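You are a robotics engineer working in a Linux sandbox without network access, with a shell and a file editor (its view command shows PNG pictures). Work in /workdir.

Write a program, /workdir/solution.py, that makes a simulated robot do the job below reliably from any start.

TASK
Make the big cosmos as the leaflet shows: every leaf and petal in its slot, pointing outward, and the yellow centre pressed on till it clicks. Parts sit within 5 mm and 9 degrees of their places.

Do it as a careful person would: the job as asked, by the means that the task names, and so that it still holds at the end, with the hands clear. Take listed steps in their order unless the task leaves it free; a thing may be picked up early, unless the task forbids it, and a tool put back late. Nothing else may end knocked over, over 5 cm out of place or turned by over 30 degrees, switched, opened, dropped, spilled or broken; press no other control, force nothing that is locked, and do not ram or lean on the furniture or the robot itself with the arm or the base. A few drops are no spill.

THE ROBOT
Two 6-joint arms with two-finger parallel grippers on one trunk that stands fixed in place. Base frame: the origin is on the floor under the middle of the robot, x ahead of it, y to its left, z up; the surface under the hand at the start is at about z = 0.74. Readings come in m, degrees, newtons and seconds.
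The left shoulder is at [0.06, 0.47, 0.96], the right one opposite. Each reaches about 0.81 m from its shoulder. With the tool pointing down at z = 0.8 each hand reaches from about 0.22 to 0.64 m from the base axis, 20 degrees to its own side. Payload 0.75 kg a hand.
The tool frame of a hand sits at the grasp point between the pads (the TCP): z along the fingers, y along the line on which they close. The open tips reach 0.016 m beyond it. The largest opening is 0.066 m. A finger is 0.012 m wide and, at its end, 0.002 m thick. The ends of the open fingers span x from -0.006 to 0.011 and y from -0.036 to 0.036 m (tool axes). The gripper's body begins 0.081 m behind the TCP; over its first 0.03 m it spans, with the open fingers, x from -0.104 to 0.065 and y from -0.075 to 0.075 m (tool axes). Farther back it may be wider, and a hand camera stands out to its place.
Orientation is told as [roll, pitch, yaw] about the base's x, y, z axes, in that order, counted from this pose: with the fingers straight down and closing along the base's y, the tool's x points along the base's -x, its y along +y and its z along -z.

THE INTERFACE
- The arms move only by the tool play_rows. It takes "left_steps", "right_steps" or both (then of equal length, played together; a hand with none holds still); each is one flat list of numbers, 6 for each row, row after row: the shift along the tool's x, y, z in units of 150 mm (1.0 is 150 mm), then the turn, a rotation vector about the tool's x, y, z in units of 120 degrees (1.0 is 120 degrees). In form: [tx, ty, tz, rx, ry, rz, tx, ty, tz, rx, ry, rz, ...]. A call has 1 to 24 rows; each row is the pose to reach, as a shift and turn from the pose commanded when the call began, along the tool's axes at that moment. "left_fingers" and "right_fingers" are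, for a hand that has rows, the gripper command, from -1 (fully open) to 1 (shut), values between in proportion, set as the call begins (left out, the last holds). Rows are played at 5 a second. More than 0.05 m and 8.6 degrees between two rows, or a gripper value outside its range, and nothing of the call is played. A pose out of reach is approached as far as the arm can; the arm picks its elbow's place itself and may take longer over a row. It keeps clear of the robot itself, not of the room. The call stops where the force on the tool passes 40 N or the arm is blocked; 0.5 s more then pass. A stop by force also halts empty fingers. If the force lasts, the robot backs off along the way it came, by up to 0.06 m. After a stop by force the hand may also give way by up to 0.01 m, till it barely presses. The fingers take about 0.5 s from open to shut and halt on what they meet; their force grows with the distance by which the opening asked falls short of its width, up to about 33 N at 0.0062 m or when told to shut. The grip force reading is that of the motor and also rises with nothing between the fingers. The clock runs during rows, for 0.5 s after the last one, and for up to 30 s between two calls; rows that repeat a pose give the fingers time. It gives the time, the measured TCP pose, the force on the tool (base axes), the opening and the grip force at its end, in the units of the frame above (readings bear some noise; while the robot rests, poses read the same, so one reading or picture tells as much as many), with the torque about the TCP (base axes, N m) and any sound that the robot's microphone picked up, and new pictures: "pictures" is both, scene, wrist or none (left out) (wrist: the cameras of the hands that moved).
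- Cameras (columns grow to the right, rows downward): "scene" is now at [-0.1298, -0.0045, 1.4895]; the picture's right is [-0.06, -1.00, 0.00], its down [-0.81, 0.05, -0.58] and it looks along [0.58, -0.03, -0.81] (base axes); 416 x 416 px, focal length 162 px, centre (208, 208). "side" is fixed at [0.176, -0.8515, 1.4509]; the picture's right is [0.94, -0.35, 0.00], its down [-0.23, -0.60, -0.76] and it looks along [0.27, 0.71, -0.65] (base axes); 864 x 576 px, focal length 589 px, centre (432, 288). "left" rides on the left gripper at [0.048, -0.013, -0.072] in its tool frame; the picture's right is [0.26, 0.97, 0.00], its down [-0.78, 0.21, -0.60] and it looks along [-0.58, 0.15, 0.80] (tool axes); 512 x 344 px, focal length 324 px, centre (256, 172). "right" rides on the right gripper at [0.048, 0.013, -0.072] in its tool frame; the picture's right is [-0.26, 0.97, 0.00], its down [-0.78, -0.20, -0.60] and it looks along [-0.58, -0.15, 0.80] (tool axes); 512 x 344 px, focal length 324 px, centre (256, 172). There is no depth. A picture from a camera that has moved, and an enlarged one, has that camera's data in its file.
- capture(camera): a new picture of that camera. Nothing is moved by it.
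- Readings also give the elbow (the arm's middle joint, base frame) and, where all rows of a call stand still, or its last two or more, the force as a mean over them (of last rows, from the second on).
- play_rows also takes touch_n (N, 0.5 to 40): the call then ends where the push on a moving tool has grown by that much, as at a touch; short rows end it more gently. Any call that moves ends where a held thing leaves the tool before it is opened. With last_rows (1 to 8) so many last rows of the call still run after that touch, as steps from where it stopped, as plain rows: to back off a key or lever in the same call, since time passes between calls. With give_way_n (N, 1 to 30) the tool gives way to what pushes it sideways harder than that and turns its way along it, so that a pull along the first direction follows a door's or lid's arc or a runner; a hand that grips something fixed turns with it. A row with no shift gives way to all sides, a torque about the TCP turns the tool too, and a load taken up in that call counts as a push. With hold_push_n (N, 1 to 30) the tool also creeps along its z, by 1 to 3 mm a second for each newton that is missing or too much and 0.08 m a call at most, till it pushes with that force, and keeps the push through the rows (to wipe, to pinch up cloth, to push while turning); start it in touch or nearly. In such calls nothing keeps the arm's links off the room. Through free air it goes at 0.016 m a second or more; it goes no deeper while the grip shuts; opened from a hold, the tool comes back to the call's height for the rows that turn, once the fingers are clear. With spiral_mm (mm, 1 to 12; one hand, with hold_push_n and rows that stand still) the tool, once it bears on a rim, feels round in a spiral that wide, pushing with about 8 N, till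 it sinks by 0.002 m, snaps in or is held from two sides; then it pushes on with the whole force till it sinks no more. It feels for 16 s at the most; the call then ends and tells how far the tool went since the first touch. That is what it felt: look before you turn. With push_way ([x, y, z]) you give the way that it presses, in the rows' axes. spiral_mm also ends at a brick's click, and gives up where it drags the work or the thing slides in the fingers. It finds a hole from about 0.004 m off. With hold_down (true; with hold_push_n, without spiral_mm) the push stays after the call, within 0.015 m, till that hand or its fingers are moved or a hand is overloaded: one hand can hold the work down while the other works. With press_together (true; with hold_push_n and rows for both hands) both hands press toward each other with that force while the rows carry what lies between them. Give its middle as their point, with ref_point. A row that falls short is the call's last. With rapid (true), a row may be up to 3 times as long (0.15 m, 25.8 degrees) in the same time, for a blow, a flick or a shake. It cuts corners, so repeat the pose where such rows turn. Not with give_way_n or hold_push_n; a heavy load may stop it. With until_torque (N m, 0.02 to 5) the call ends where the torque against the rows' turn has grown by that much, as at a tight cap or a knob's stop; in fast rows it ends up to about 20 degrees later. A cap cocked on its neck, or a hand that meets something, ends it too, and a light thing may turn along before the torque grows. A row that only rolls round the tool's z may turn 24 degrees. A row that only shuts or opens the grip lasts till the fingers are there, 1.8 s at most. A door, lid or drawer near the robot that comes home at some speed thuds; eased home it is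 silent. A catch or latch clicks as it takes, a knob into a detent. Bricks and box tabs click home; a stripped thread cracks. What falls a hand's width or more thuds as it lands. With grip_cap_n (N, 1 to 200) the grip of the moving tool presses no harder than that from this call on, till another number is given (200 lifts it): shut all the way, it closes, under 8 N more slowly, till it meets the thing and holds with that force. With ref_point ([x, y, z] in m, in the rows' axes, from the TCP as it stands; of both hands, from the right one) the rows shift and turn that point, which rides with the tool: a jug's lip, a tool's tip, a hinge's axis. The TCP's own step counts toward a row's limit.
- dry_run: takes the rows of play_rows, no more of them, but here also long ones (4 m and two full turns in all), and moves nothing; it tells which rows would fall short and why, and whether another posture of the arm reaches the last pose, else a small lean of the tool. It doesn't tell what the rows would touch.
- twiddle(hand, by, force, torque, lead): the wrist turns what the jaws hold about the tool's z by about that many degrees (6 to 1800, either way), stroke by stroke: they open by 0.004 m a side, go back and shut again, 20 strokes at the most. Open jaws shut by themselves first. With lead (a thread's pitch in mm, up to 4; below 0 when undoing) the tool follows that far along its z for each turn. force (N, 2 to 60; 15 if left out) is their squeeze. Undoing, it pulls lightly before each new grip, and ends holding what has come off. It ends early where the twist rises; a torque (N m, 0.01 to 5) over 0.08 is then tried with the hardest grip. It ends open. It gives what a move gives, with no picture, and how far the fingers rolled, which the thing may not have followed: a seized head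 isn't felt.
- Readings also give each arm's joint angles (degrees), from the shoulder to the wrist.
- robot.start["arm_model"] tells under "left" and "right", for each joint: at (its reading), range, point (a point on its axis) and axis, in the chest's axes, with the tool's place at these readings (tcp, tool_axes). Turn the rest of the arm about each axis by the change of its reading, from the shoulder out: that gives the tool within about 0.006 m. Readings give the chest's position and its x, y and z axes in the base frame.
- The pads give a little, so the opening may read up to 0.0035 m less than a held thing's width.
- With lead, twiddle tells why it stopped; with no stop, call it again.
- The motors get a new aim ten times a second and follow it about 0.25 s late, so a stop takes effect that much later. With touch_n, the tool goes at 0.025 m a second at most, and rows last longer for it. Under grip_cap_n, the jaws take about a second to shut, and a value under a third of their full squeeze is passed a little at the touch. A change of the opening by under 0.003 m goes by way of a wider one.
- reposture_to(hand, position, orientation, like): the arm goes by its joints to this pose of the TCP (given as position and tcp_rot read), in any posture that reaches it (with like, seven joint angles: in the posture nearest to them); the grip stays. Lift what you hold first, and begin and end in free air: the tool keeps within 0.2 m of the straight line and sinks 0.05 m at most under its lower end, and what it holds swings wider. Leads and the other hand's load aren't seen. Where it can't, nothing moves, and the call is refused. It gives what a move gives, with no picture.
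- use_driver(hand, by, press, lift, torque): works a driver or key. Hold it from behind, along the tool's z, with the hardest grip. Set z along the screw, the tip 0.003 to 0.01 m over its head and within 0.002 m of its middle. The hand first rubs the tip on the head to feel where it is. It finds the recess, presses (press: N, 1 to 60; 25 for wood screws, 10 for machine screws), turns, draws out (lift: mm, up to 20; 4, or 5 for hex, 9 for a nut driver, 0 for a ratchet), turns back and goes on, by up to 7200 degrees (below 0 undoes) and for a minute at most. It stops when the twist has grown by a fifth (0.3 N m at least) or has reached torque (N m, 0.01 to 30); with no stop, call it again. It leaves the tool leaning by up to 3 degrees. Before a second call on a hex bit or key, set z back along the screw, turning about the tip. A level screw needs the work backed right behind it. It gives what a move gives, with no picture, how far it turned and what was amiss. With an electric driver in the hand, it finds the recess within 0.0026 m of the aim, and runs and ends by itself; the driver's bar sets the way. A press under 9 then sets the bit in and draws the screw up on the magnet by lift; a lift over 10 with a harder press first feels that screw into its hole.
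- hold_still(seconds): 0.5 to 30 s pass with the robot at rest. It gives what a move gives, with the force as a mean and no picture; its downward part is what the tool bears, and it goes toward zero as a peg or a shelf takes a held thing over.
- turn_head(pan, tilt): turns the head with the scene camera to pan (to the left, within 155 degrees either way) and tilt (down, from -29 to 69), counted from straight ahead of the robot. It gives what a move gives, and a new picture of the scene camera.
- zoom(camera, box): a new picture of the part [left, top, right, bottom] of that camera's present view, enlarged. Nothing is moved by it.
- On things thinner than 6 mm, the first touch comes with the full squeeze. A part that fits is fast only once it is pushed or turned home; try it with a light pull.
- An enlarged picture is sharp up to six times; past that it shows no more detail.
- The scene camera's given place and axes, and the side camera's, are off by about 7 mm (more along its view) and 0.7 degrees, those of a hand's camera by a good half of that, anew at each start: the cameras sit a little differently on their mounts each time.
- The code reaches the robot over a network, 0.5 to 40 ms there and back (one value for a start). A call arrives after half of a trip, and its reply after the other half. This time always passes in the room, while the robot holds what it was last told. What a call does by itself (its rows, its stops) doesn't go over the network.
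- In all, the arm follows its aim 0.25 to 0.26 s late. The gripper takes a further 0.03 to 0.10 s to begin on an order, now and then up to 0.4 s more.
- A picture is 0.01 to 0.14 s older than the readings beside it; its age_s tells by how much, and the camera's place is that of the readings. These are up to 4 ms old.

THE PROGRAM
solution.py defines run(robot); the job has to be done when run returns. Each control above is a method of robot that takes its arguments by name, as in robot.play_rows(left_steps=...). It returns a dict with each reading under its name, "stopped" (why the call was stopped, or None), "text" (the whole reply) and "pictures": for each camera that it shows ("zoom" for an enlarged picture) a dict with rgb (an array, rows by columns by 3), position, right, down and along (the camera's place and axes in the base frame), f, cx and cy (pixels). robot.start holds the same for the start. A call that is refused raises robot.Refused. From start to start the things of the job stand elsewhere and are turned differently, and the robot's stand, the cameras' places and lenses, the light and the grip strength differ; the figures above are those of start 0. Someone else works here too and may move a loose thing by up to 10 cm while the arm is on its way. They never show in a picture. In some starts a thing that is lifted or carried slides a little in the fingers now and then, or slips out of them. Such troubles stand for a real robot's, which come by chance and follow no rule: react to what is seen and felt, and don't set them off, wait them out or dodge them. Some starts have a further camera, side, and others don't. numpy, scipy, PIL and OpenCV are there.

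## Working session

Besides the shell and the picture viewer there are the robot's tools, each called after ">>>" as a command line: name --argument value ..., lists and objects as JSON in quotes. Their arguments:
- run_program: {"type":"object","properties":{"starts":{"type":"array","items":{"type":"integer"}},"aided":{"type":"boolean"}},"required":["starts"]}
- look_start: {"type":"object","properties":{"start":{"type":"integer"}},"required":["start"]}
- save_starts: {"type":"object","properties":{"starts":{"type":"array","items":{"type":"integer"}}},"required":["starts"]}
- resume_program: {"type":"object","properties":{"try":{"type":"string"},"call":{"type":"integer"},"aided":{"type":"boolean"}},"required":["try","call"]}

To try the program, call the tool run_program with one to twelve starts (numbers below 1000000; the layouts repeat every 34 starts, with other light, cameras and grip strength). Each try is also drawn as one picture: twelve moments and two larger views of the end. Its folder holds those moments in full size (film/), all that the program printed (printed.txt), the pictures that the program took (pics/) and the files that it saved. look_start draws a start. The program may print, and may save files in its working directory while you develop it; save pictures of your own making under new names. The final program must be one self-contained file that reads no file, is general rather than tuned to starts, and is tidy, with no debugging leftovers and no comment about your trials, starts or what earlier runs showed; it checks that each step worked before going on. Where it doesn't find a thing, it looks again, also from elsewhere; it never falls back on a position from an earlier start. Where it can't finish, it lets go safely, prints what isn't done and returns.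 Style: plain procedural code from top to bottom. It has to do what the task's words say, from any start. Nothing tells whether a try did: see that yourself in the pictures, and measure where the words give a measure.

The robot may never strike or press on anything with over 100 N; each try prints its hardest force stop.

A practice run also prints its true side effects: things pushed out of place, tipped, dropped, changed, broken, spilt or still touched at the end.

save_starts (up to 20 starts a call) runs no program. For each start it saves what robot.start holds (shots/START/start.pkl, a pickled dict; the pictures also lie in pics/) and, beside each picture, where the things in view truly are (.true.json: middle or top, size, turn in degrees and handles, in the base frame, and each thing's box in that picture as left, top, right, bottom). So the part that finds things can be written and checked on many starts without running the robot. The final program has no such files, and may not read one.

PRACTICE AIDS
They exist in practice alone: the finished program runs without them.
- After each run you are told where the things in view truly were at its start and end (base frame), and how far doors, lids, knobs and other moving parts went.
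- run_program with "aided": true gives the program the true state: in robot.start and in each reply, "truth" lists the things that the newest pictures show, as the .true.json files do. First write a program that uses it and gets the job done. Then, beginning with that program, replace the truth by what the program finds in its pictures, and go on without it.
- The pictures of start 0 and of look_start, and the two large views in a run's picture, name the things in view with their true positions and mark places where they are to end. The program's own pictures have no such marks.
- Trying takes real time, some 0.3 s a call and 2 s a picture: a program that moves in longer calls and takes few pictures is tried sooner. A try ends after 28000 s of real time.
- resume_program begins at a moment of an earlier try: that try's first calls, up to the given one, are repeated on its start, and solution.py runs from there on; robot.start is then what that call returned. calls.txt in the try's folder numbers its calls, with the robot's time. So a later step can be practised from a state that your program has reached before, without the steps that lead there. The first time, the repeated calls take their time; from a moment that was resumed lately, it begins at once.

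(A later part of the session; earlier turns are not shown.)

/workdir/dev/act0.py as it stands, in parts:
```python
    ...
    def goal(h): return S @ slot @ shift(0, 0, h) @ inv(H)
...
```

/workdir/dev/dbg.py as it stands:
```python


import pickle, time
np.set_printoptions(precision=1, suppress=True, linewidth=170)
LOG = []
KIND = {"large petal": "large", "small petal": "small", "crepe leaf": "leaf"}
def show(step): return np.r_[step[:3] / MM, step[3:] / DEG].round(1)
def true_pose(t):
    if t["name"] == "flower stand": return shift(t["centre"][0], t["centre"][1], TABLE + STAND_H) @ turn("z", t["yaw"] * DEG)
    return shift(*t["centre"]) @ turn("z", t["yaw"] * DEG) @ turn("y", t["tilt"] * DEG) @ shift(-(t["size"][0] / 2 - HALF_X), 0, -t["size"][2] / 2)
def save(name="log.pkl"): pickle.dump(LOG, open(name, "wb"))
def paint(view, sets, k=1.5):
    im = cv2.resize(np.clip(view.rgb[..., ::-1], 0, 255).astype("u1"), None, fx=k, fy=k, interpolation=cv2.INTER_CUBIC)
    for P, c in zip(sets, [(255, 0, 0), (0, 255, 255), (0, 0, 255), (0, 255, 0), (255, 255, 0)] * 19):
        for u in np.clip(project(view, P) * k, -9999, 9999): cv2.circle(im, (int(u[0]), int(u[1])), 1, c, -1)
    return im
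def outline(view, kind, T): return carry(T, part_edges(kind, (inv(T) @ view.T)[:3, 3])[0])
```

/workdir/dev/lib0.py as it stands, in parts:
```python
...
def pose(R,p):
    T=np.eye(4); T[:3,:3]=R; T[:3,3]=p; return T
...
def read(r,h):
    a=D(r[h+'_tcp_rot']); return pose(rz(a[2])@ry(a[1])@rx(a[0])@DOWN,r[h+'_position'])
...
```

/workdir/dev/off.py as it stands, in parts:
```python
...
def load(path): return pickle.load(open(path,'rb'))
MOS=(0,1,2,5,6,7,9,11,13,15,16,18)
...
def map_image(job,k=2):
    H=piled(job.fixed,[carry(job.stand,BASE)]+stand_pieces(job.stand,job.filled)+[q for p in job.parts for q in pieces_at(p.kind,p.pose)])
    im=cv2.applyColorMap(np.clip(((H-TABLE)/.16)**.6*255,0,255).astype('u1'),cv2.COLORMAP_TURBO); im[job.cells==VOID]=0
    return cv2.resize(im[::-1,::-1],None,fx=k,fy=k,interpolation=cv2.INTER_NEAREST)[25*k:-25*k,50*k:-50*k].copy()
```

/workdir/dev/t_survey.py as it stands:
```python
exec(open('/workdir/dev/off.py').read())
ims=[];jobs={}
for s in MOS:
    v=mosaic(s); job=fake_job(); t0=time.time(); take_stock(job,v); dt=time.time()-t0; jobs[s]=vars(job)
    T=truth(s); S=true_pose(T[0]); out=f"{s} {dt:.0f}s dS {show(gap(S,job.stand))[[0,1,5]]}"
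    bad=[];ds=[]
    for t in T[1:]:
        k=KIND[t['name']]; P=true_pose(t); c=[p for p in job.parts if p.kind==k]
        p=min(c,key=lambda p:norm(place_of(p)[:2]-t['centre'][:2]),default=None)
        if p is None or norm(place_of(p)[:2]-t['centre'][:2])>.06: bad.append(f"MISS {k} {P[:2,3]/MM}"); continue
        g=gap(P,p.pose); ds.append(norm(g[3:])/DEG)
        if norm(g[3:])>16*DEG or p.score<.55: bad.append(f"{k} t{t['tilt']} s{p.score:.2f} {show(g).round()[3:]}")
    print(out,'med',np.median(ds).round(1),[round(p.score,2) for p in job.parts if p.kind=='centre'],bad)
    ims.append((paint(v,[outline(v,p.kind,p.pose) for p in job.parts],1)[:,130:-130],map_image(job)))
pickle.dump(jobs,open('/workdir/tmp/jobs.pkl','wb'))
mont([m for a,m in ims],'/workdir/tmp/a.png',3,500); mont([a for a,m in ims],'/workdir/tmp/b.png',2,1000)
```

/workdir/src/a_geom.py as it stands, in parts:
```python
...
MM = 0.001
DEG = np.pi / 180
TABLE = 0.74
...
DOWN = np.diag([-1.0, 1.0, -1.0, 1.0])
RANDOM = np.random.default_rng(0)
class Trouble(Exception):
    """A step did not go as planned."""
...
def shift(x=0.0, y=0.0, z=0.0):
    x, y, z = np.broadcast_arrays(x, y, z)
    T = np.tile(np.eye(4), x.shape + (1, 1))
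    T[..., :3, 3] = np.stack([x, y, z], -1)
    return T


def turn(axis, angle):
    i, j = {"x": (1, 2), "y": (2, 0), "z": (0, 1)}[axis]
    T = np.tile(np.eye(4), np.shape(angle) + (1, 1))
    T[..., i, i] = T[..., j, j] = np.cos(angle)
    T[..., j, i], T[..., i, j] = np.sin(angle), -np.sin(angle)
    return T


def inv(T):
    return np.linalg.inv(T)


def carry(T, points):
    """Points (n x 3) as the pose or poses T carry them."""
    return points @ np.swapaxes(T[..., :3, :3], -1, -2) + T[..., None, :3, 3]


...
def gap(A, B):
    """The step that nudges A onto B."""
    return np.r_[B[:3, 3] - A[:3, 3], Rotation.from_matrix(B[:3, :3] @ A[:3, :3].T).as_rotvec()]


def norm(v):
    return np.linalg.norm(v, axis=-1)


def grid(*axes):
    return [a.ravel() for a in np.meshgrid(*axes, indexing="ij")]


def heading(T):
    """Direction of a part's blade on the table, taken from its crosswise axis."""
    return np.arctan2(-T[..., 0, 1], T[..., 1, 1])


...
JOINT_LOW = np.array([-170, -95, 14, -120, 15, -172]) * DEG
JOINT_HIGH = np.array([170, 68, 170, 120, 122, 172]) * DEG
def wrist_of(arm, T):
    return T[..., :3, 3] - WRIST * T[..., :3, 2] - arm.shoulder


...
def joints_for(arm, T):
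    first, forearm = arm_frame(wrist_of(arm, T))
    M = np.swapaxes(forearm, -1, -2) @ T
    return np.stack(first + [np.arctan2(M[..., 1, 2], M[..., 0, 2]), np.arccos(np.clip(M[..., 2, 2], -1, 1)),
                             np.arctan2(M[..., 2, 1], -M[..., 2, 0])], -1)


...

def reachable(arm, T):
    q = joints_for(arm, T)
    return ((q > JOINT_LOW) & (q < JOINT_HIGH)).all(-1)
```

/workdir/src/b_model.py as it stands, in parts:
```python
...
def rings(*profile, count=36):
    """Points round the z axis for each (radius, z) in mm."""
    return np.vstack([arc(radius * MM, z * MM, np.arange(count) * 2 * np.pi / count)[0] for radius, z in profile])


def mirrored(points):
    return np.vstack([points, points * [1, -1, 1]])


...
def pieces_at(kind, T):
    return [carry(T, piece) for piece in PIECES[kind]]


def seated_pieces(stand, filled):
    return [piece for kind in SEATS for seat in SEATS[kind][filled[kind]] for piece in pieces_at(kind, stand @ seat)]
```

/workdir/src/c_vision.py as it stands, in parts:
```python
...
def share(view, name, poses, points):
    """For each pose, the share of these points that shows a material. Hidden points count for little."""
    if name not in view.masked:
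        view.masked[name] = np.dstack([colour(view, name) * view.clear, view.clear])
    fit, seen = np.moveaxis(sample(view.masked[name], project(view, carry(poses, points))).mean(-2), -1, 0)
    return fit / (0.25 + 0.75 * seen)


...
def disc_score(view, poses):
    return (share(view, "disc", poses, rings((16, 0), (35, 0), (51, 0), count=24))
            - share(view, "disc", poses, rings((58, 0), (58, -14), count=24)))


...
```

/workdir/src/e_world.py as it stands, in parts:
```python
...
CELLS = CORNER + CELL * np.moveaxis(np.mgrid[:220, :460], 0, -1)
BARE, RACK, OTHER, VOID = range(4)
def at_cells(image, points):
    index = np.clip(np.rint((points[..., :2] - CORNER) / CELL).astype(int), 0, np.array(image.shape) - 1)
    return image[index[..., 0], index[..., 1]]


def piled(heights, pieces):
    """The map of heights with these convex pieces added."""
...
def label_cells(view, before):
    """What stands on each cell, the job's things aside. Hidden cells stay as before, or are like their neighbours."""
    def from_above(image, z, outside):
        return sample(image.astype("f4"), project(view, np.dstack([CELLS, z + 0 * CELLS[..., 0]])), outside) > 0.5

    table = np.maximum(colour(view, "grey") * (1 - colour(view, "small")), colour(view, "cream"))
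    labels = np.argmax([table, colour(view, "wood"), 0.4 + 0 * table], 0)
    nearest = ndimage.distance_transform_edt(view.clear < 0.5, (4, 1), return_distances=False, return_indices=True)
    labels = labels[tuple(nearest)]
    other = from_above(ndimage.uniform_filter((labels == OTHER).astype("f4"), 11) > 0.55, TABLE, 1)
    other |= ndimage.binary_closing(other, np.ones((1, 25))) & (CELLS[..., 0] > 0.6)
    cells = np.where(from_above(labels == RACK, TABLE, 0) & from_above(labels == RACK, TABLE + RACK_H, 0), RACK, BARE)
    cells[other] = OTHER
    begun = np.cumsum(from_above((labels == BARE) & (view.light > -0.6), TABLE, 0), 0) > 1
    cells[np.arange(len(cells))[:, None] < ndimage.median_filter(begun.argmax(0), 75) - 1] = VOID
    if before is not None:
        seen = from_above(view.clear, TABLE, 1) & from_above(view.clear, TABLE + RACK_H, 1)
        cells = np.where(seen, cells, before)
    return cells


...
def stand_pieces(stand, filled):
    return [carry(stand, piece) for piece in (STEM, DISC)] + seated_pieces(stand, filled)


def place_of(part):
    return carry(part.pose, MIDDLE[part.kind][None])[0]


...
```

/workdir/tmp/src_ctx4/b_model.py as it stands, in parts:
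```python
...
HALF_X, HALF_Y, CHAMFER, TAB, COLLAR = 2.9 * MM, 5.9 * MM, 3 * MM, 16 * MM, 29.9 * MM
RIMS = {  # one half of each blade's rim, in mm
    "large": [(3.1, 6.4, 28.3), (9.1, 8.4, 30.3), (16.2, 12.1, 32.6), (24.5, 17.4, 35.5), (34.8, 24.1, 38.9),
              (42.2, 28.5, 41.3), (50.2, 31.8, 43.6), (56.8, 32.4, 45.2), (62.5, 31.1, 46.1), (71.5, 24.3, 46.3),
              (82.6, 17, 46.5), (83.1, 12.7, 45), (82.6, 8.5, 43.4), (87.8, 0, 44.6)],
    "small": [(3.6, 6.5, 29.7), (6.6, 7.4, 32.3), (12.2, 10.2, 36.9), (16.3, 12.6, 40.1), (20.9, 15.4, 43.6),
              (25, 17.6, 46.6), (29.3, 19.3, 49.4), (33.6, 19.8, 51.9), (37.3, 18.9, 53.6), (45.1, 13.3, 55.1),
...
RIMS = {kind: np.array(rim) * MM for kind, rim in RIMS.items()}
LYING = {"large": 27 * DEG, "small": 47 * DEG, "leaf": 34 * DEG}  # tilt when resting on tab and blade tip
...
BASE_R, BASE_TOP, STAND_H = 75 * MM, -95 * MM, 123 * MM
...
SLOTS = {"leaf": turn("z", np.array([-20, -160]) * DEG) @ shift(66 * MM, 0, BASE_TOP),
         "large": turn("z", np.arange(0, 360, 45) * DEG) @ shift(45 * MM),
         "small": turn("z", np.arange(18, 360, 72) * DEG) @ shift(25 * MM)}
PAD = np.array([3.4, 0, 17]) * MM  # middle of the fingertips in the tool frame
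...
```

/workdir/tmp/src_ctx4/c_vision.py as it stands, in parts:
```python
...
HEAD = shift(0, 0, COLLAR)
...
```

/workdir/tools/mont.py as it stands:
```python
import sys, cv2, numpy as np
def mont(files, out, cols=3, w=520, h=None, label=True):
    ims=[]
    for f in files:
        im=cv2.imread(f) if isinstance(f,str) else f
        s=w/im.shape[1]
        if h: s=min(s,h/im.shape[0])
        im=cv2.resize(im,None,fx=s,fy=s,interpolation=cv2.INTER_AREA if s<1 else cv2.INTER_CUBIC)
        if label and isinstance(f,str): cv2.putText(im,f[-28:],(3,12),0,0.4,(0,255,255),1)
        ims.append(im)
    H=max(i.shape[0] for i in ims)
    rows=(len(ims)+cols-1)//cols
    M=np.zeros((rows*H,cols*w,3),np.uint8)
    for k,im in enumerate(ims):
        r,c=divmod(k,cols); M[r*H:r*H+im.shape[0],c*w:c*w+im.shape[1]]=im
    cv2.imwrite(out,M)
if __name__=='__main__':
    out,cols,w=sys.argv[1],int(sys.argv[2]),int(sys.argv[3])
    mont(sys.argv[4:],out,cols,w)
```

View /workdir/tmp/a.png

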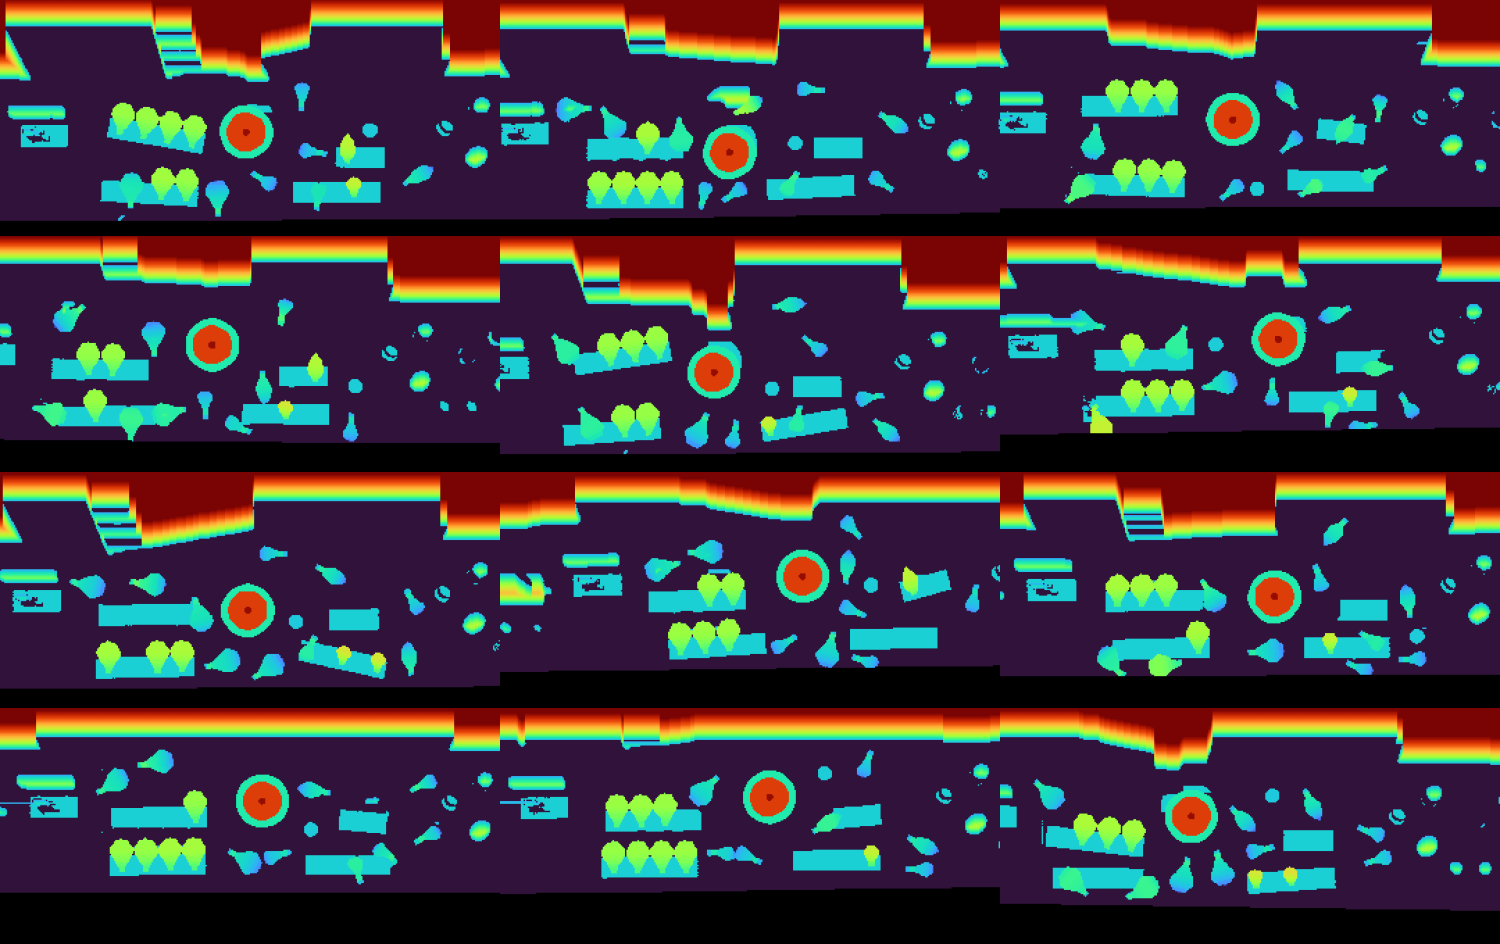

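```bash
cd /workdir; python - <<'E'
p='src/c_vision.py'; s=open(p).read()
s=s.replace('''    return (share(view, "disc", poses, rings((16, 0), (35, 0), (51, 0), count=24))
            - share(view, "disc", poses, rings((58, 0), (58, -14), count=24)))''','''    return (share(view, "disc", poses, rings((35, 0), (51, 0), (51, -14), count=24))
            - share(view, "disc", poses, rings((63, -7), count=24)))''')
open(p,'w').write(s)
p='src/e_world.py'; s=open(p).read()
s=s.replace('''    other |= ndimage.binary_closing(other, np.ones((1, 25))) & (CELLS[..., 0] > 0.6)
''','''    blobs = ndimage.label(ndimage.binary_dilation(other, iterations=2))[0]
    other |= ndimage.binary_closing(other & (blobs == blobs[-1, 0]) & (CELLS[..., 0] > 0.55), np.ones((25, 25)))
''')
open(p,'w').write(s)
E
cat > src/f_plan.py <<'E'


# ---------------------------------------------------------------- ways to hold a part

def grip_pose(lean, x, z, flipped=0):
    """The tool with its fingertips at (x, 0, z) of a part, leaning toward the part's x. Degrees and mm."""
    return (shift(np.asarray(x) * MM, 0, np.asarray(z) * MM) @ turn("y", np.asarray(lean) * DEG)
            @ turn("z", np.pi * np.asarray(flipped)) @ DOWN @ shift(*-PAD))


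def grips_for(kind):
    """Tool poses in the part's frame, with the opening to come with and a cost for the less sure ones."""
    if kind == "centre":
        about, lean = grid(np.arange(0, 360, 30), (-45, -25, 0, 15, 30, 45, 60))
        poses = turn("z", about * DEG) @ grip_pose(lean, -4 * np.sin(lean * DEG), 4)
        return Record(poses=poses, opening=np.full(len(poses), 0.056), cost=abs(lean) / 300)
    lean, flipped = grid((14, 0, -14, -24, -34, -48, -62, -78, -95, -115, -140, -165, -190, -215, -235, -250), (0, 1))
    x = np.interp(lean, (-250, -180, -90, -60, -35, -12), (-3, 0, 3.5, 1, -1.5, -2.5))
    z = np.interp(lean, (-250, -180, -90, -35), (10, 16, 18, 20))
    poses = grip_pose(lean, x, z, flipped)
    opening, cost = np.where(lean > -10, 0.04, 0.026), 0.25 * (lean > -10) + 0.1 * (lean < -40) + 0.1 * flipped
    if kind == "leaf":
        poses = np.concatenate([poses, grip_pose((5, 12, 20), 33, 37, 1)])
        opening, cost = np.r_[opening, [0.056] * 3], np.r_[cost, [0] * 3]
    return Record(poses=poses, opening=opening, cost=cost)


GRIPS = {kind: grips_for(kind) for kind in SLOTS}


def fit_to_insert(kind, G):
    """Whether a part can be put into its slot with the tool at G in the part's frame."""
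    x, y, z = np.moveaxis((G @ shift(*PAD))[..., :3, 3], -1, 0) / MM
    lean = np.arctan2(-G[..., 0, 2], -G[..., 2, 2]) / DEG
    if kind == "centre":
        return (G[..., 2, 2] < -np.cos(36 * DEG)) & (z > -1) & (z < 10)
    if kind == "leaf":
        return (G[..., 1, 1] < -0.97) & (lean > -3) & (lean < 30) & (x > 22)
    return (G[..., 1, 1] > 0.97) & (lean > -43) & (lean < -5) & (z > DEPTH / MM + 1.5) & (z < 27) & (abs(x + 2) < 6)


# ---------------------------------------------------------------- what the arms can take

def ground_of(job, stand=None, filled=None, without=None):
    """Heights of all on the table, fine and widened; the stand counts only if its pose is given."""
    pieces = [piece for part in job.parts if part is not without for piece in pieces_at(part.kind, part.pose)]
    if stand is not None:
        pieces += [carry(stand, BASE)] + stand_pieces(stand, job.filled if filled is None else filled)
    fine = piled(job.fixed, pieces)
    return Record(fine=fine, wide=cv2.dilate(fine, cv2.getStructuringElement(cv2.MORPH_ELLIPSE, (7, 7))))


def clearance(heights, points):
    return (points[..., 2] - at_cells(heights, points)).min(-1)


def strain(arm, ground, T, opening=0.026, reach=0.595):
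    """How hard each of these tool poses is to take, from 0 up; infinite where it can't be."""
    shape, T = T.shape[:-2], T.reshape(-1, 4, 4)
    opening = np.broadcast_to(opening, shape).reshape(-1, 1, 1)
    length = norm(wrist_of(arm, T))
    cost = np.full(len(T), np.inf)
    ok = np.flatnonzero((length < reach) & (length > 0.27) & (T[:, 2, 2] < -0.3))
    ok = ok[reachable(arm, T[ok], 4 * DEG)]
    for ok in np.array_split(ok, len(ok) // 5000 + 1):
        tips = mirrored(FINGERTIP) + np.repeat([[0, 0.5, 0], [0, -0.5, 0]], len(FINGERTIP), 0) * opening[ok]
        room = np.minimum(clearance(ground.fine, carry(T[ok], tips)) + 8 * MM,
                          clearance(ground.wide, carry(T[ok], HAND)) - 3 * MM)
        cost[ok] = np.where(room > 0, 0.4 * np.clip(1 - room / 0.012, 0, 1) + 0.15 * (1 + T[ok, 2, 2])
                            + 0.3 * np.clip(1 - (reach - length[ok]) / 0.045, 0, 1) ** 2, np.inf)
    return cost.reshape(shape)


def insert_strain(arm, ground, kind, seats, grips):
    """The strain for each seat and each grip."""
    cost = strain(arm, ground, seats[..., None, :, :] @ shift(0, 0, 0.012) @ grips, reach=0.588)
    free = clearance(ground.fine, carry(seats, BODY[kind])) > 3 * MM
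    return np.where(fit_to_insert(kind, grips) & free[..., None], cost, np.inf)


# ---------------------------------------------------------------- places to set a part down

def free_spots(job, kind, ground):
    """Poses in which a part can lie safely on the table or a rack, clear of all else."""
    x, y, yaw = grid(np.arange(0.3, 0.66, 0.025), np.arange(-0.5, 0.5, 0.025),
                     np.arange(0, 360, 360 if kind == "centre" else 30) * DEG)
    poses = shift(x, y) @ turn("z", yaw)
    level = np.select([ndimage.binary_erosion(job.cells == label, iterations=4) for label in (BARE, RACK)],
                      [TABLE, TABLE + RACK_H], np.nan)
    level[ndimage.binary_dilation(job.cells == VOID, iterations=10)] = np.nan
    span = 0.0 if kind == "centre" else norm(RIMS[kind][-1])
    near, far = (at_cells(level, (poses @ shift(along))[:, :3, 3]) for along in (0, span))
    ok = np.isfinite(near + far) & (far >= near)
    tilt = LYING[kind] - np.arcsin((far - near)[ok] / (span or 1))
    poses = shift(0, 0, near[ok] + HALF_X * np.sin(tilt)) @ poses[ok] @ turn("y", tilt)
    loose = np.where(ground.wide > cv2.dilate(job.fixed, np.ones((7, 7))) + MM, ground.wide, 0)
    points = carry(poses, BODY[kind])
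    return poses[(clearance(ground.fine, points) > -5 * MM) & (clearance(loose, points) > 0.2)]


def release_poses(kind, spots):
    """For each spot the poses to let a part go in, and their costs. It may tip over its blade's end to lie down."""
    if kind == "centre":
        return spots[:, None], np.zeros(1)
    more = np.array([0, 20 * DEG, 72 * DEG - LYING[kind], 82 * DEG - LYING[kind]])
    tip = shift(*RIMS[kind][-1])
    return spots[:, None] @ tip @ turn("y", more) @ inv(tip), np.array([0, 0.2, 0.5, 0.7])


def routes(job, kind, stand, filled, ground):
    """What it takes to get a part into the stand: for each arm and grip, and from each free spot.

    stand and filled tell how things will be by then, ground how they are now. Setting a part down costs 1.
    """
    grips, later = GRIPS[kind], ground_of(job, stand, filled)
    spots = free_spots(job, kind, later)
    spots = spots[~in_path(job, stand, filled, carry(spots, BODY[kind]))]
    releases, risks = release_poses(kind, spots)
    seats = stand @ SEATS[kind][~job.filled[kind]]
    direct = np.array([insert_strain(arm, ground_of(job), kind, seats, grips.poses).min(0) for arm in job.arms])
    if kind != phase_of(job):
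        direct = np.minimum(direct, np.where(fit_to_insert(kind, grips.poses), 1.2, np.inf))
    take = np.array([strain(arm, later, spots[:, None] @ grips.poses, grips.opening) + grips.cost
                     for arm in job.arms])
    put = np.array([(strain(arm, ground, releases[:, :, None] @ grips.poses) + risks[:, None]).min(1)
                    for arm in job.arms])
    onward = direct
    for _ in range(2):
        value = (take + onward[:, None]).min((0, 2))
        aside = 1 + (put + value[:, None]).min(1, initial=np.inf)
        onward = np.minimum(direct, aside)
    return Record(direct=direct, aside=aside, spots=spots, value=value)


def choose_spot(job, arm, route):
    """Where to let go of the held part so that it is easiest to go on with."""
    releases, risks = release_poses(arm.kind, route.spots)
    G = inv(arm.held)
    if arm.kind == "centre":
        releases, risks = releases @ turn("z", np.arange(0, 360, 30) * DEG), 0
    costs = strain(arm, ground_of(job, job.stand), releases @ G) + risks + np.minimum(route.value, 9)[:, None]
    if not np.isfinite(costs).any():
        raise Trouble("there is no room to set the part down")
    spot, way = np.unravel_index(costs.argmin(), costs.shape)
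    return releases[spot, way], route.spots[spot]


def choose_seat(job, arm):
    """The slot for the held part: of those within easy reach the hardest, and none over a part still to be taken."""
    kind, G = arm.kind, inv(arm.held)
    index = np.flatnonzero(~job.filled[kind])
    spins = turn("z", np.arange(0, 360, 15 if kind == "centre" else 360) * DEG)
    seats = (job.stand @ SEATS[kind][index])[:, None] @ spins
    costs = insert_strain(arm, ground_of(job), kind, seats, G[None])[..., 0]
    if kind != "centre":
        grips = GRIPS[kind].poses[fit_to_insert(kind, GRIPS[kind].poses)]
        ways = sum(np.isfinite(insert_strain(other, ground_of(job), kind, seats, grips)).sum(-1) for other in job.arms)
        costs += 0.12 * ways + 0.3 * job.misses[kind][index, None]
        for part in job.parts:
            costs += 0.5 * (norm((seats @ shift(0.06))[..., :2, 3] - part.pose[:2, 3]) < 0.12)
    if not np.isfinite(costs).any():
        return None
    slot, spin = np.unravel_index(costs.argmin(), costs.shape)
    return index[slot], spins[spin]


# ---------------------------------------------------------------- which part next, and how

def pick_options(job, part, ground):
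    """Tool poses in the part's frame for each grip, square to it or askew, and each arm's cost for them."""
    grips = GRIPS[part.kind]
    if part.kind == "centre":
        yaw = roll = np.zeros(1)
    elif part.pose[2, 2] > np.cos(10 * DEG):
        yaw, roll = grid((0, -8, 8), (0,))
    else:
        yaw, roll = grid((0, -12, 12, -30, 30), (0, -10, 10, -22, 22))
    tips = (part.pose @ grips.poses @ shift(*PAD))[:, :3, 3]
    about = shift(*tips.T) @ turn("z", heading(part.pose))
    poses = (about @ (turn("z", yaw * DEG) @ turn("x", roll * DEG))[:, None] @ inv(about)) @ part.pose @ grips.poses
    opening = np.minimum(grips.opening + 0.3 * MM * (abs(yaw) + abs(roll))[:, None], 0.066)
    askew = (abs(yaw) + 1.5 * abs(roll))[:, None]
    cost = grips.cost + askew / 70 + np.where((grips.opening > 0.05) & (askew > 16), np.inf, 0)
    costs = np.array([strain(arm, ground, poses, opening) + cost for arm in job.arms])
    return inv(part.pose) @ poses, opening, costs


def choose_pick(job, parts, onward):
    """The best way to take one of these parts, where onward(kind) tells what each arm and grip costs thereafter."""
    picks = []
    for part in parts:
        poses, opening, costs = pick_options(job, part, ground_of(job, job.stand, without=part))
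        costs = costs + onward(part.kind)[:, None] + failures(job, part)[:, None] + 1 - part.score
        side, askew, grip = np.unravel_index(costs.argmin(), costs.shape)
        picks.append(Record(part=part, arm=job.arms[side], grip=grip, pose=poses[askew, grip],
                            opening=opening[askew, grip], cost=costs.min()))
    return min((pick for pick in picks if np.isfinite(pick.cost)), key=lambda pick: pick.cost, default=None)


def failures(job, part):
    """A cost for each arm and grip that has already failed on this part."""
    costs = np.zeros((2, len(GRIPS[part.kind].cost)))
    for pick in job.failed:
        if pick.part.kind == part.kind and norm(place_of(pick.part) - place_of(part)) < 0.03:
            costs += 0.3
            costs[int(pick.arm.side < 0), pick.grip] += 0.5
    return costs


def phase_of(job):
    return next((kind for kind in SLOTS if not job.filled[kind].all()), None)


def with_crown(job):
    """The slots that will be filled while the present kind of part is being taken."""
    return {kind: filled | (kind == "large" == phase_of(job)) for kind, filled in job.filled.items()}


def hemmed_in(job, part, stand):
    """Whether a part can't be taken with ease once the stand is there and has its large petals."""
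    if phase_of(job) == "leaf" or norm(part.pose[:2, 3] - stand[:2, 3]) > 0.3:
        return False
    now, later = (pick_options(job, part, ground)[2].min() for ground in
                  (ground_of(job, without=part), ground_of(job, stand, with_crown(job), part)))
    return later > max(now + 0.3, 0.8)


# ---------------------------------------------------------------- where the stand is best worked on

def stand_points(filled):
    return np.vstack([rings((82, -121), count=24)] + [carry(SEATS[kind][filled[kind]], BODY[kind][8::2]).reshape(-1, 3)
                                                      for kind in ("leaf", "large")]) - [0, 0, 3 * MM]


def slide_path(start, goals, count=12):
    """The stand's poses along a straight way to each of these goals."""
    yaw = (heading(goals) - heading(start) + np.pi) % (2 * np.pi) - np.pi
    along = np.linspace(0, 1, count + 1)[1:]
    way = (goals - start)[..., None, :2, 3] * along[:, None]
    return shift(way[..., 0], way[..., 1]) @ start @ turn("z", yaw[..., None] * along)


def in_path(job, goal, filled, bodies):
    """Which of these sets of points the stand would meet on its way to the goal."""
    if norm(gap(job.stand, goal)) < 0.001:
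        return np.zeros(len(bodies), bool)
    pieces = [piece for T in slide_path(job.stand, goal, 20) for piece in [carry(T, rings((84, -121)))]
              + [carry(T @ seat, BODY["leaf"]) for seat in SEATS["leaf"][filled["leaf"]]]]
    low = -piled(np.full(job.fixed.shape, -9, "f4"), [])
    for piece in pieces:
        low = np.where(piled(np.zeros_like(low), [piece]) > 0, np.minimum(low, piece[:, 2].min() + 0.01), low)
    return (bodies[..., 2] > at_cells(low, bodies)).any(-1)


def stand_grips(job, goal):
    """The best arm and tool pose, in the stand's frame, for sliding it by its boss to the goal."""
    about, lean = grid(np.arange(0, 360, 10), (-20, 0, 12, 25, 35, 45, 55))
    grips = turn("z", about * DEG) @ grip_pose(lean, -4 * np.sin(lean * DEG), 5)
    alone = piled(np.zeros_like(job.fixed), seated_pieces(job.stand, job.filled))
    fits = clearance(alone, carry(job.stand @ grips, np.vstack([HAND, mirrored(FINGERTIP + [0, 0.013, 0])]))) > 0
    poses = np.concatenate([job.stand[None], slide_path(job.stand, goal)])[:, None] @ grips
    ground = ground_of(job)
    costs = np.array([np.where(fits & (abs(np.diff(joints_for(arm, poses), axis=0)) < 1).all((0, 2)),
                               strain(arm, ground, poses).max(0), np.inf) for arm in job.arms])
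    side, grip = np.unravel_index(costs.argmin(), costs.shape)
    return (job.arms[side], grips[grip]) if np.isfinite(costs.min()) else None


def choose_goal(job, must_move):
    """Where the stand should be for the parts now due, so that few of them need setting down on their way."""
    count, now = 2500, phase_of(job)
    places = job.stand[:2, 3] + RANDOM.uniform((-0.26, -0.15), (0.08, 0.15), (count, 2))
    goals = shift(*places.T, TABLE + STAND_H) @ turn("z", RANDOM.uniform(-np.pi, np.pi, count))
    points = carry(slide_path(job.stand, goals), stand_points(job.filled))
    room = clearance(np.where(job.cells == VOID, TABLE + 0.01, job.fixed - 5 * MM), points)
    free = room[:, 1:].min(1) > 0
    goals, points = np.concatenate([job.stand[None], goals[free]]), points[free]
    costs = np.r_[9 * must_move, 0.7 + norm(gap_to(job.stand, goals[1:]))]
    for part in job.parts:
        blocks = np.r_[False, clearance(cv2.dilate(piled(0 * job.fixed, pieces_at(part.kind, part.pose)),
                                                   np.ones((3, 3))), points).min(1) < 0]
        near = norm(goals[:, :2, 3] - part.pose[:2, 3]) < (0.11 if now == "leaf" or part.kind == "large" else 0.18)
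        stuck = not np.isfinite(pick_options(job, part, ground_of(job, job.stand, without=part))[2]).any()
        costs += (blocks | near) * (8 if stuck else 1)
    ground = ground_of(job)
    for kind in SLOTS:
        if not job.filled[kind].all():
            cost = phase_cost(job, kind, goals, ground)
            costs += cost if kind == now else 0.5 * np.minimum(cost, 1.5)
    return next((goals[k] for k in costs.argsort() if k == 0 or stand_grips(job, goals[k])), job.stand)


def gap_to(start, goals):
    return np.c_[(goals - start)[:, :2, 3] * 2, 0.15 * norm((goals - start)[:, :2, 0])]


def phase_cost(job, kind, goals, ground):
    """For each place of the stand, about how many extra moves the parts of this kind would take."""
    grips = GRIPS[kind].poses[fit_to_insert(kind, GRIPS[kind].poses)][::5 if kind == "centre" else 1]
    seats = goals[:, None] @ SEATS[kind][~job.filled[kind]]
    costs = np.array([insert_strain(arm, ground, kind, seats, grips) for arm in job.arms])
    parts = [part for part in job.parts if part.kind == kind]
    near = np.array([[norm(part.pose[:2, 3] - arm.shoulder[:2]) < 0.64 for arm in job.arms] for part in parts])
    near = near.reshape(-1, 2)
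    only, slots = (near & ~near[:, ::-1]).sum(0), (costs.min(-1) < 0.3).sum(-1)
    return (np.maximum(only[:, None] - slots, 0).sum(0) + np.minimum(costs.min((0, 3)), 2.5).sum(-1)
            + 0.3 * np.minimum(costs.min(0), 0.6).mean(-1).sum(-1))
E
python - <<'E'
p='/workdir/src/a_geom.py'; s=open(p).read()
s=s.replace('''def reachable(arm, T):
    q = joints_for(arm, T)
    return ((q > JOINT_LOW) & (q < JOINT_HIGH)).all(-1)''','''def reachable(arm, T, margin):
    q = joints_for(arm, T)
    return ((q > JOINT_LOW + margin) & (q < JOINT_HIGH - margin)).all(-1)''')
open(p,'w').write(s)
E
python dev/t_survey.py | cut -c1-60
```

```text
0 17s dS [-1.6 -7.2  0.4] med 1.3 [0.87] []
1 16s dS [10.1 -0.8  1.1] med 2.7 [0.71] ['leaf t34 s0.75 [-
2 14s dS [-16.6   3.3  -0.1] med 1.8 [0.79] []
5 14s dS [-10.8  -6.7  -0.8] med 2.1 [0.79] ['small t57 s0.7
6 14s dS [6.1 4.5 0.3] med 1.4 [0.84] []
7 13s dS [27.8 13.6  0.6] med 3.0 [0.86] ['large t38 s0.66 [
9 14s dS [16.5  4.2  0.1] med 3.4 [0.85] ['large t38 s0.76 [
11 9s dS [ 19.6 -11.8   0.5] med 1.8 [0.86] []
13 10s dS [-6.  15.6  0.2] med 3.0 [0.8] ['large t35 s0.72 [
15 12s dS [-3.1 13.3 -0. ] med 1.6 [0.84] ['small t52 s0.69 
16 8s dS [ 8.9 -6.4  0.6] med 1.4 [0.86] ['small t50 s0.98 [
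18 8s dS [ 17.  -14.1  -0.7] med 2.8 [0.71] []
```

```bash
cd /workdir; cat >> src/f_plan.py <<'E'


# ---------------------------------------------------------------- the next step

def route_for(job, kind):
    stand = job.stand if job.goal is None else job.goal
    return routes(job, kind, stand, with_crown(job), ground_of(job, job.stand))


def next_pick(job):
    """The part to take next: first those in the way, then those that are due. None if the stand is to be moved."""
    def onward(kind):
        if kind not in known:
            route = route_for(job, kind)
            due = kind == phase_of(job) and job.goal is None
            known[kind] = np.minimum(route.direct, route.aside) if due else route.aside
        return known[kind]

    known, kind = {}, phase_of(job)
    if job.goal is None and job.placed_for != kind:
        job.goal = choose_goal(job, False)
        job.placed_for = kind if job.goal is None else None
    stand = job.stand if job.goal is None else job.goal
    sweep = swept(job, stand)
    blocking = [part for part in job.parts if clearance(-sweep, -carry(part.pose, BODY[part.kind]) * [-1, -1, 1]) < 0]
    pick = choose_pick(job, blocking + [part for part in job.parts if hemmed_in(job, part, stand)], onward)
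    if pick is None and blocking:
        job.goal = None
        raise Trouble("a part blocks the stand's way")
    if pick is None and job.goal is None:
        pick = choose_pick(job, [part for part in job.parts if part.kind == kind], onward)
        if pick is None:
            job.goal = choose_goal(job, True)
            raise Trouble(f"no {kind} part can be taken as things stand")
    return pick
E
python - <<'E'
p='/workdir/src/f_plan.py'; s=open(p).read()
a=s.index('def in_path('); b=s.index('def stand_grips(')
s=s[:a]+'''def swept(job, goal):
    """For each cell, how high a thing may be there if the stand is to slide to the goal."""
    ceiling = np.full_like(job.fixed, 9)
    if goal is not job.stand:
        path = slide_path(job.stand, goal, 20)
        leaves = (path[:, None] @ SEATS["leaf"][job.filled["leaf"]]).reshape(-1, 4, 4)
        ceiling[piled(0 * job.fixed, carry(leaves, BODY["leaf"])) > 0] = TABLE + 0.04
        ceiling[piled(0 * job.fixed, carry(path, rings((84, 0)))) > 0] = 0
    return ceiling


def in_the_way(ceiling, points):
    return (points[..., 2] > at_cells(ceiling, points)).any(-1)


'''+s[b:]
s=s.replace('~in_path(job, stand, filled, carry(spots, BODY[kind]))','~in_the_way(ndimage.minimum_filter(swept(job, stand), 7), carry(spots, BODY[kind]))')
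s=s.replace('''    sweep = swept(job, stand)
    blocking = [part for part in job.parts if clearance(-sweep, -carry(part.pose, BODY[part.kind]) * [-1, -1, 1]) < 0]
''','''    ceiling = swept(job, stand)
    blocking = [part for part in job.parts if in_the_way(ceiling, carry(part.pose, BODY[part.kind]))]
''')
s=s.replace('''    return next((goals[k] for k in costs.argsort() if k == 0 or stand_grips(job, goals[k])), job.stand)''','''    best = next(k for k in costs.argsort() if k == 0 or stand_grips(job, goals[k]))
    return goals[best] if best else None''')
open(p,'w').write(s)
E
cat > dev/t_plan.py <<'E'
exec(open('/workdir/dev/off.py').read())
jobs=load('/workdir/tmp/jobs.pkl'); ims=[]
for s in ([int(a) for a in sys.argv[1:]] or MOS):
    job=Record(**jobs[s]); job.failed=[]; job.placed_for=None; job.misses={k:np.zeros(len(v)) for k,v in SLOTS.items()}
    out=[]; t0=time.time(); frames=[map_image(job,1)]
    for step in range(45):
        kind=phase_of(job)
        if kind is None: break
        if not any(p.kind==kind for p in job.parts): job.filled[kind][:]=True; out.append('[missing]'); continue
        try: pick=next_pick(job)
        except Trouble as e: out.append(f'!{str(e)[:12]}'); continue
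        if pick is None:
            arm,G=stand_grips(job,job.goal); g=show(gap(job.stand,job.goal)).round()
            out.append(f"<{arm.name[0]} {g[0]:.0f},{g[1]:.0f},{g[5]:.0f} lean{np.degrees(np.arccos(-G[2,2])):.0f}>"); job.stand,job.goal=job.goal,None; frames.append(map_image(job,1)); continue
        arm=pick.arm; job.parts=[p for p in job.parts if p is not pick.part]; arm.kind=pick.part.kind; arm.held=inv(GRIPS[arm.kind].poses[pick.grip])
        seat=choose_seat(job,arm) if arm.kind==kind and job.goal is None else None
        tag=arm.name[0].upper()+{'leaf':'g','large':'p','small':'w','centre':'c'}[arm.kind]+(f"({pick.cost:.1f})" if (pick.cost>.9 if seat else pick.cost>2.2) else "")
        if seat: job.filled[kind][seat[0]]=True; out.append(tag)
        else:
            try: rel,spot=choose_spot(job,arm,route_for(job,arm.kind))
            except Trouble as e: out.append('!!'+str(e)); break
            job.parts.append(Record(kind=arm.kind,pose=spot,score=1)); out.append('*'+tag)
        arm.kind=None
    frames=(frames+[map_image(job,1)]+[0*frames[0]]*4)[:4]; ims+=frames
    print(s,f"{time.time()-t0:.0f}s",'DONE' if kind is None else 'FAIL',sum(o[0]=='*' for o in out),' '.join(out),flush=True)
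mont(ims,'/workdir/tmp/a.png',4,360)
E
timeout 560 python dev/t_plan.py 0 1 2
```

```text
0 52s DONE 4 <r -29,-64,17 lean35> Rg Rg *Lp *Lp *Rw <r -169,58,43 lean20> <l 6,6,-71 lean0> Lp Lp Lp Lp Lp Lp Lp Lp Rw Rw Rw Rw *Rw Rw Rc
1 67s DONE 8 Rg !no leaf part <l -9,-12,18 lean12> *Lg Lg *Lp *Lw *Lw *Lp <l -94,53,42 lean12> Lp Lp Lp Lp Lp Lp *Lp Lp *Lp Lp Lw Lw Rw Rw *Rw(2.6) Lw Rc
2 58s DONE 9 <l -81,61,4 lean25> Rg *Rg Lg *Lp *Lp *Lp <l 34,34,-141 lean0> Lp Lp Lp Lp Lp Lp Lp *Lp Lp Lw *Lw Lw *Lw Lw *Rw Lw *Rw Lw Lc
```

```bash
cd /workdir; export OMP_NUM_THREADS=1; (timeout 570 python dev/t_plan.py 5 6 7 9 > tmp/p1.txt 2>&1 &) ; timeout 570 python dev/t_plan.py 11 13 15 16 18; cat tmp/p1.txt
```

```text
11 51s DONE 11 <r -64,-11,53 lean20> Rg *Rg Rg *Rp *Rc *Rw *Rw <r 10,-104,54 lean12> Rp Rp *Lp Rp *Lp Rp *Lp Rp *Lp Rp *Lp Rp *Lp Rp <r 17,17,18 lean0> Rw Rw Rw Rw Rw Rc
13 42s DONE 6 <r -41,53,84 lean20> *Rg Rg *Rg(2.5) Lg *Lp *Lp *Lp <r -104,44,-14 lean25> Lp Lp Lp Lp Lp Lp Lp Lp *Rw <r 9,-74,76 lean12> Rw Rw Rw Rw Rw Rc
15 28s DONE 8 <r -56,-8,23 lean45> *Rg Rg [missing] *Lp *Rw <r -119,-2,14 lean35> *Lp *Lp *Lp <r -7,89,8 lean25> Lp Lp Lp Lp Lp Lp Lp *Lp(2.2) Lp *Rc <r 3,-115,-37 lean25> Rw Rw Rw Rw Rw(1.1) Rc
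16 52s FAIL 5 *Rw <r -120,18,77 lean45> Rg *Rg(2.5) Lg *Lp *Lw *Lp(2.6) <l -68,98,86 lean35> Lp Lp Lp Lp Lp Lp Lp Lp <l 7,-76,-11 lean25> Rw Lw Rw Rw !no small par <l 3,65,74 lean20> !no small par <l -5,17,33 lean12> !no small par <l -5,-27,3 lean20> !no small par <l -0,21,7 lean12> !no small par <l 15,-4,-17 lean12> !no small par <l 0,9,-9 lean12> !no small par <l 11,5,-14 lean12> !no small par <l -10,-10,-6 lean12> !no small par <l -10,-16,6 lean12> !no small par <l 4,-2,-8 lean12> !no small par <l 1,-6,1 lean12> !no small par
18 62s FAIL 8 <l -12,40,-107 lean20> *Lg Lg *Rg(2.6) *Rg Lg *Lp *Lp <l -30,-3,105 lean20> Lp Lp Lp Lp Lp Lp Lp Lp <l -68,6,19 lean12> Lw Lw *Rw Lw *Rw Lw *Rw Lw !no centre pa <l 2,-4,-4 lean0> !no centre pa <l -18,-16,3 lean0> !no centre pa <l 3,-2,1 lean0> !no centre pa <l -9,4,6 lean12> !no centre pa <l 12,4,6 lean12> !no centre pa <l -0,-1,2 lean0> !no centre pa <l -10,-6,-12 lean0> !no centre pa <l 13,13,-5 lean0> !no centre pa <l -0,-6,17 lean0> !no centre pa
5 56s DONE 8 <l -54,-36,-66 lean20> Rg !no leaf part <l 20,11,100 lean20> *Rg Rg *Lp *Lp <l -13,123,-27 lean20> Lp Lp Lp Lp Lp Lp Lp *Lp Lp <l 5,-3,-83 lean0> Lw Lw *Rw Lw *Lw Lw *Rw Lw *Rc Lc
6 64s FAIL 1 <l -17,48,114 lean20> *Rg Rg !no leaf part <l -14,2,42 lean0> !no leaf part <l -5,6,42 lean0> !no leaf part <l 8,-26,8 lean0> !no leaf part <l -4,16,1 lean0> !no leaf part <l 3,-9,-6 lean0> !no leaf part <l 9,11,-9 lean0> !no leaf part <l -9,-5,15 lean0> !no leaf part <l 1,7,34 lean0> !no leaf part <l 2,-4,6 lean0> !no leaf part <l -7,-14,-40 lean0> !no leaf part <l 10,19,44 lean0> !no leaf part <l -10,9,-13 lean0> !no leaf part <l 6,-12,-40 lean0> !no leaf part <l -6,3,9 lean0> !no leaf part <l 13,-7,33 lean0> !no leaf part <l -9,-1,7 lean0> !no leaf part <l 2,9,-91 lean0> !no leaf part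 <l 2,-10,50 lean0> !no leaf part <l -9,-3,-46 lean0> !no leaf part <l 8,-3,34 lean0> !no leaf part <l -2,12,-46 lean0>
7 43s DONE 12 <r -66,-81,-54 lean35> Rg *Rg Rg *Rw <r -18,2,7 lean12> *Lp Rp *Lp Rp *Lp Rp *Lp Rp *Lp Rp *Lp Rp *Lp Rp *Lp(2.3) Rp Rw Rw Rw Rw(1.1) *Rw Rw *Lc Rc
9 66s DONE 10 <r -23,-28,45 lean35> Rg *Rg Rg *Lp *Lp *Lp *Lp <r -107,84,64 lean20> Lp Lp Lp Lp Lp Lp Lp *Lp Lp Rw Rw !no small par <l 2,16,117 lean0> Rw *Rw Rw *Rw(3.1) *Lw Lw *Rc Rc
```

View /workdir/tmp/a.png

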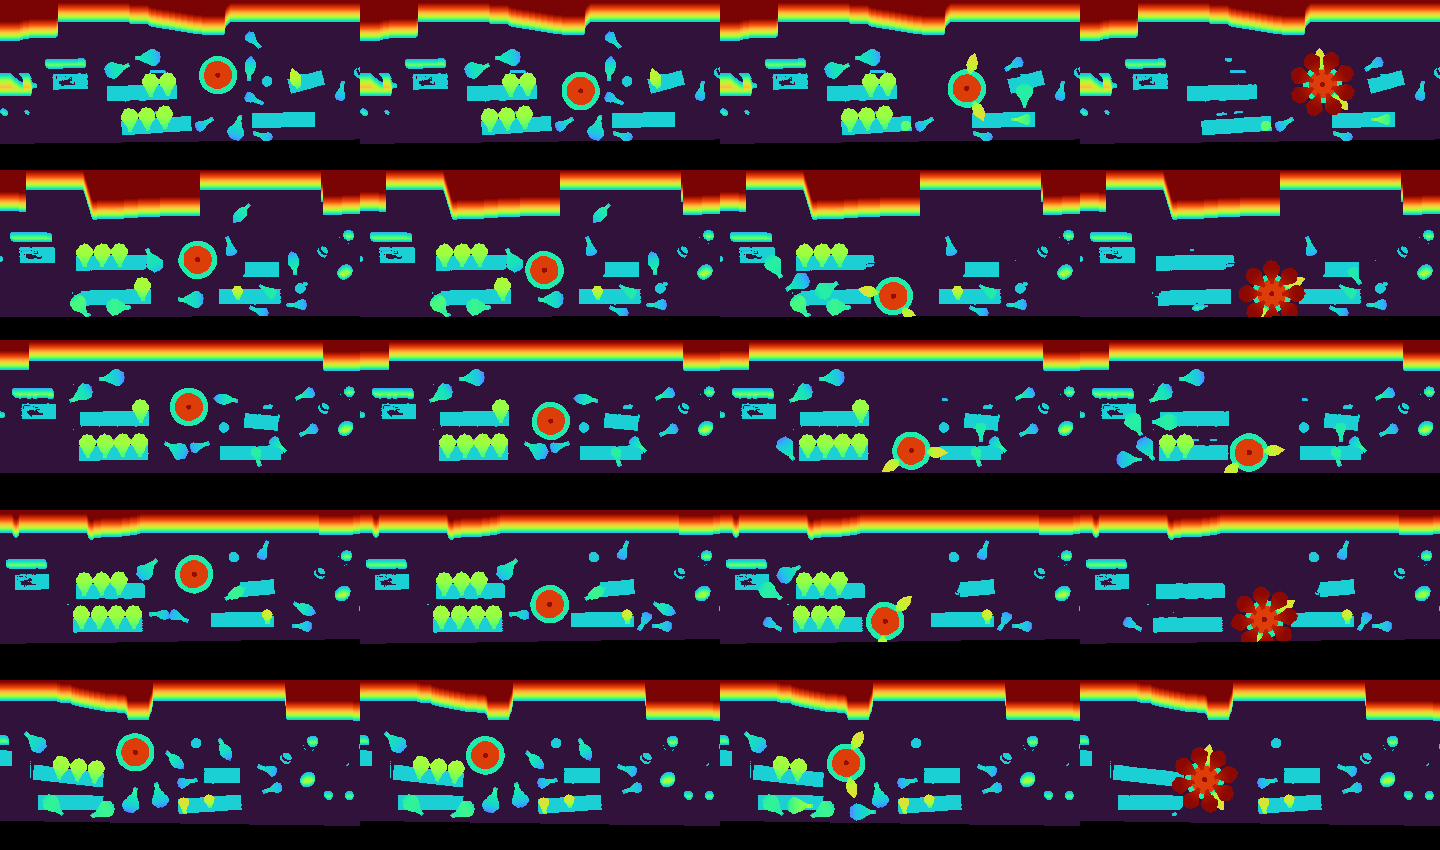

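```bash
cd /workdir; python - <<'E'
p='/workdir/src/f_plan.py'; s=open(p).read()
s=s.replace("(-45, -25, 0, 15, 30, 45, 60)","(-35, -20, 0, 15, 27, 35, 43, 52, 60)")
s=s.replace("grid((0, -12, 12, -30, 30), (0, -10, 10, -22, 22))","grid((0, -12, 12, -25, 25, -40, 40), (0, -10, 10, -20, 20, -32, 32))")
open(p,'w').write(s)
E
cat > tmp/m.py <<'E'
exec(open('/workdir/dev/off.py').read())
jobs=load('/workdir/tmp/jobs.pkl')
for s in MOS:
    job=Record(**jobs[s])
    for p in job.parts:
        full=pick_options(job,p,ground_of(job,job.stand,without=p))[2]
        if full.min()<.9: continue
        e=Record(fine=job.fixed,wide=cv2.dilate(job.fixed,np.ones((5,5)))); f=Record(fine=0*job.fixed+TABLE,wide=0*job.fixed+TABLE)
        a=min(job.arms,key=lambda a:norm(p.pose[:2,3]-a.shoulder[:2])); d=(p.pose@HEAD)[:2,3]-a.shoulder[:2]
        print(s,p.kind,(p.pose[:2,3]/MM).round(),f"d{norm(d):.3f} rel{((heading(p.pose)-np.arctan2(d[1],d[0]))/DEG+180)%360-180:.0f} tilt{np.degrees(np.arccos(p.pose[2,2])):.0f} all{full.min():.2f} fixed{pick_options(job,p,e)[2].min():.2f} flat{pick_options(job,p,f)[2].min():.2f}")
E
python tmp/m.py
```

```text
1 leaf [593.  46.] d0.684 rel-72 tilt18 allinf fixed0.30 flat0.30
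6 leaf [675. -71.] d0.725 rel-116 tilt34 allinf fixedinf flatinf
16 large [676.  94.] d0.710 rel168 tilt25 all1.07 fixed1.07 flat0.94
18 centre [626. -67.] d0.694 rel-35 tilt0 allinf fixedinf flatinf
```

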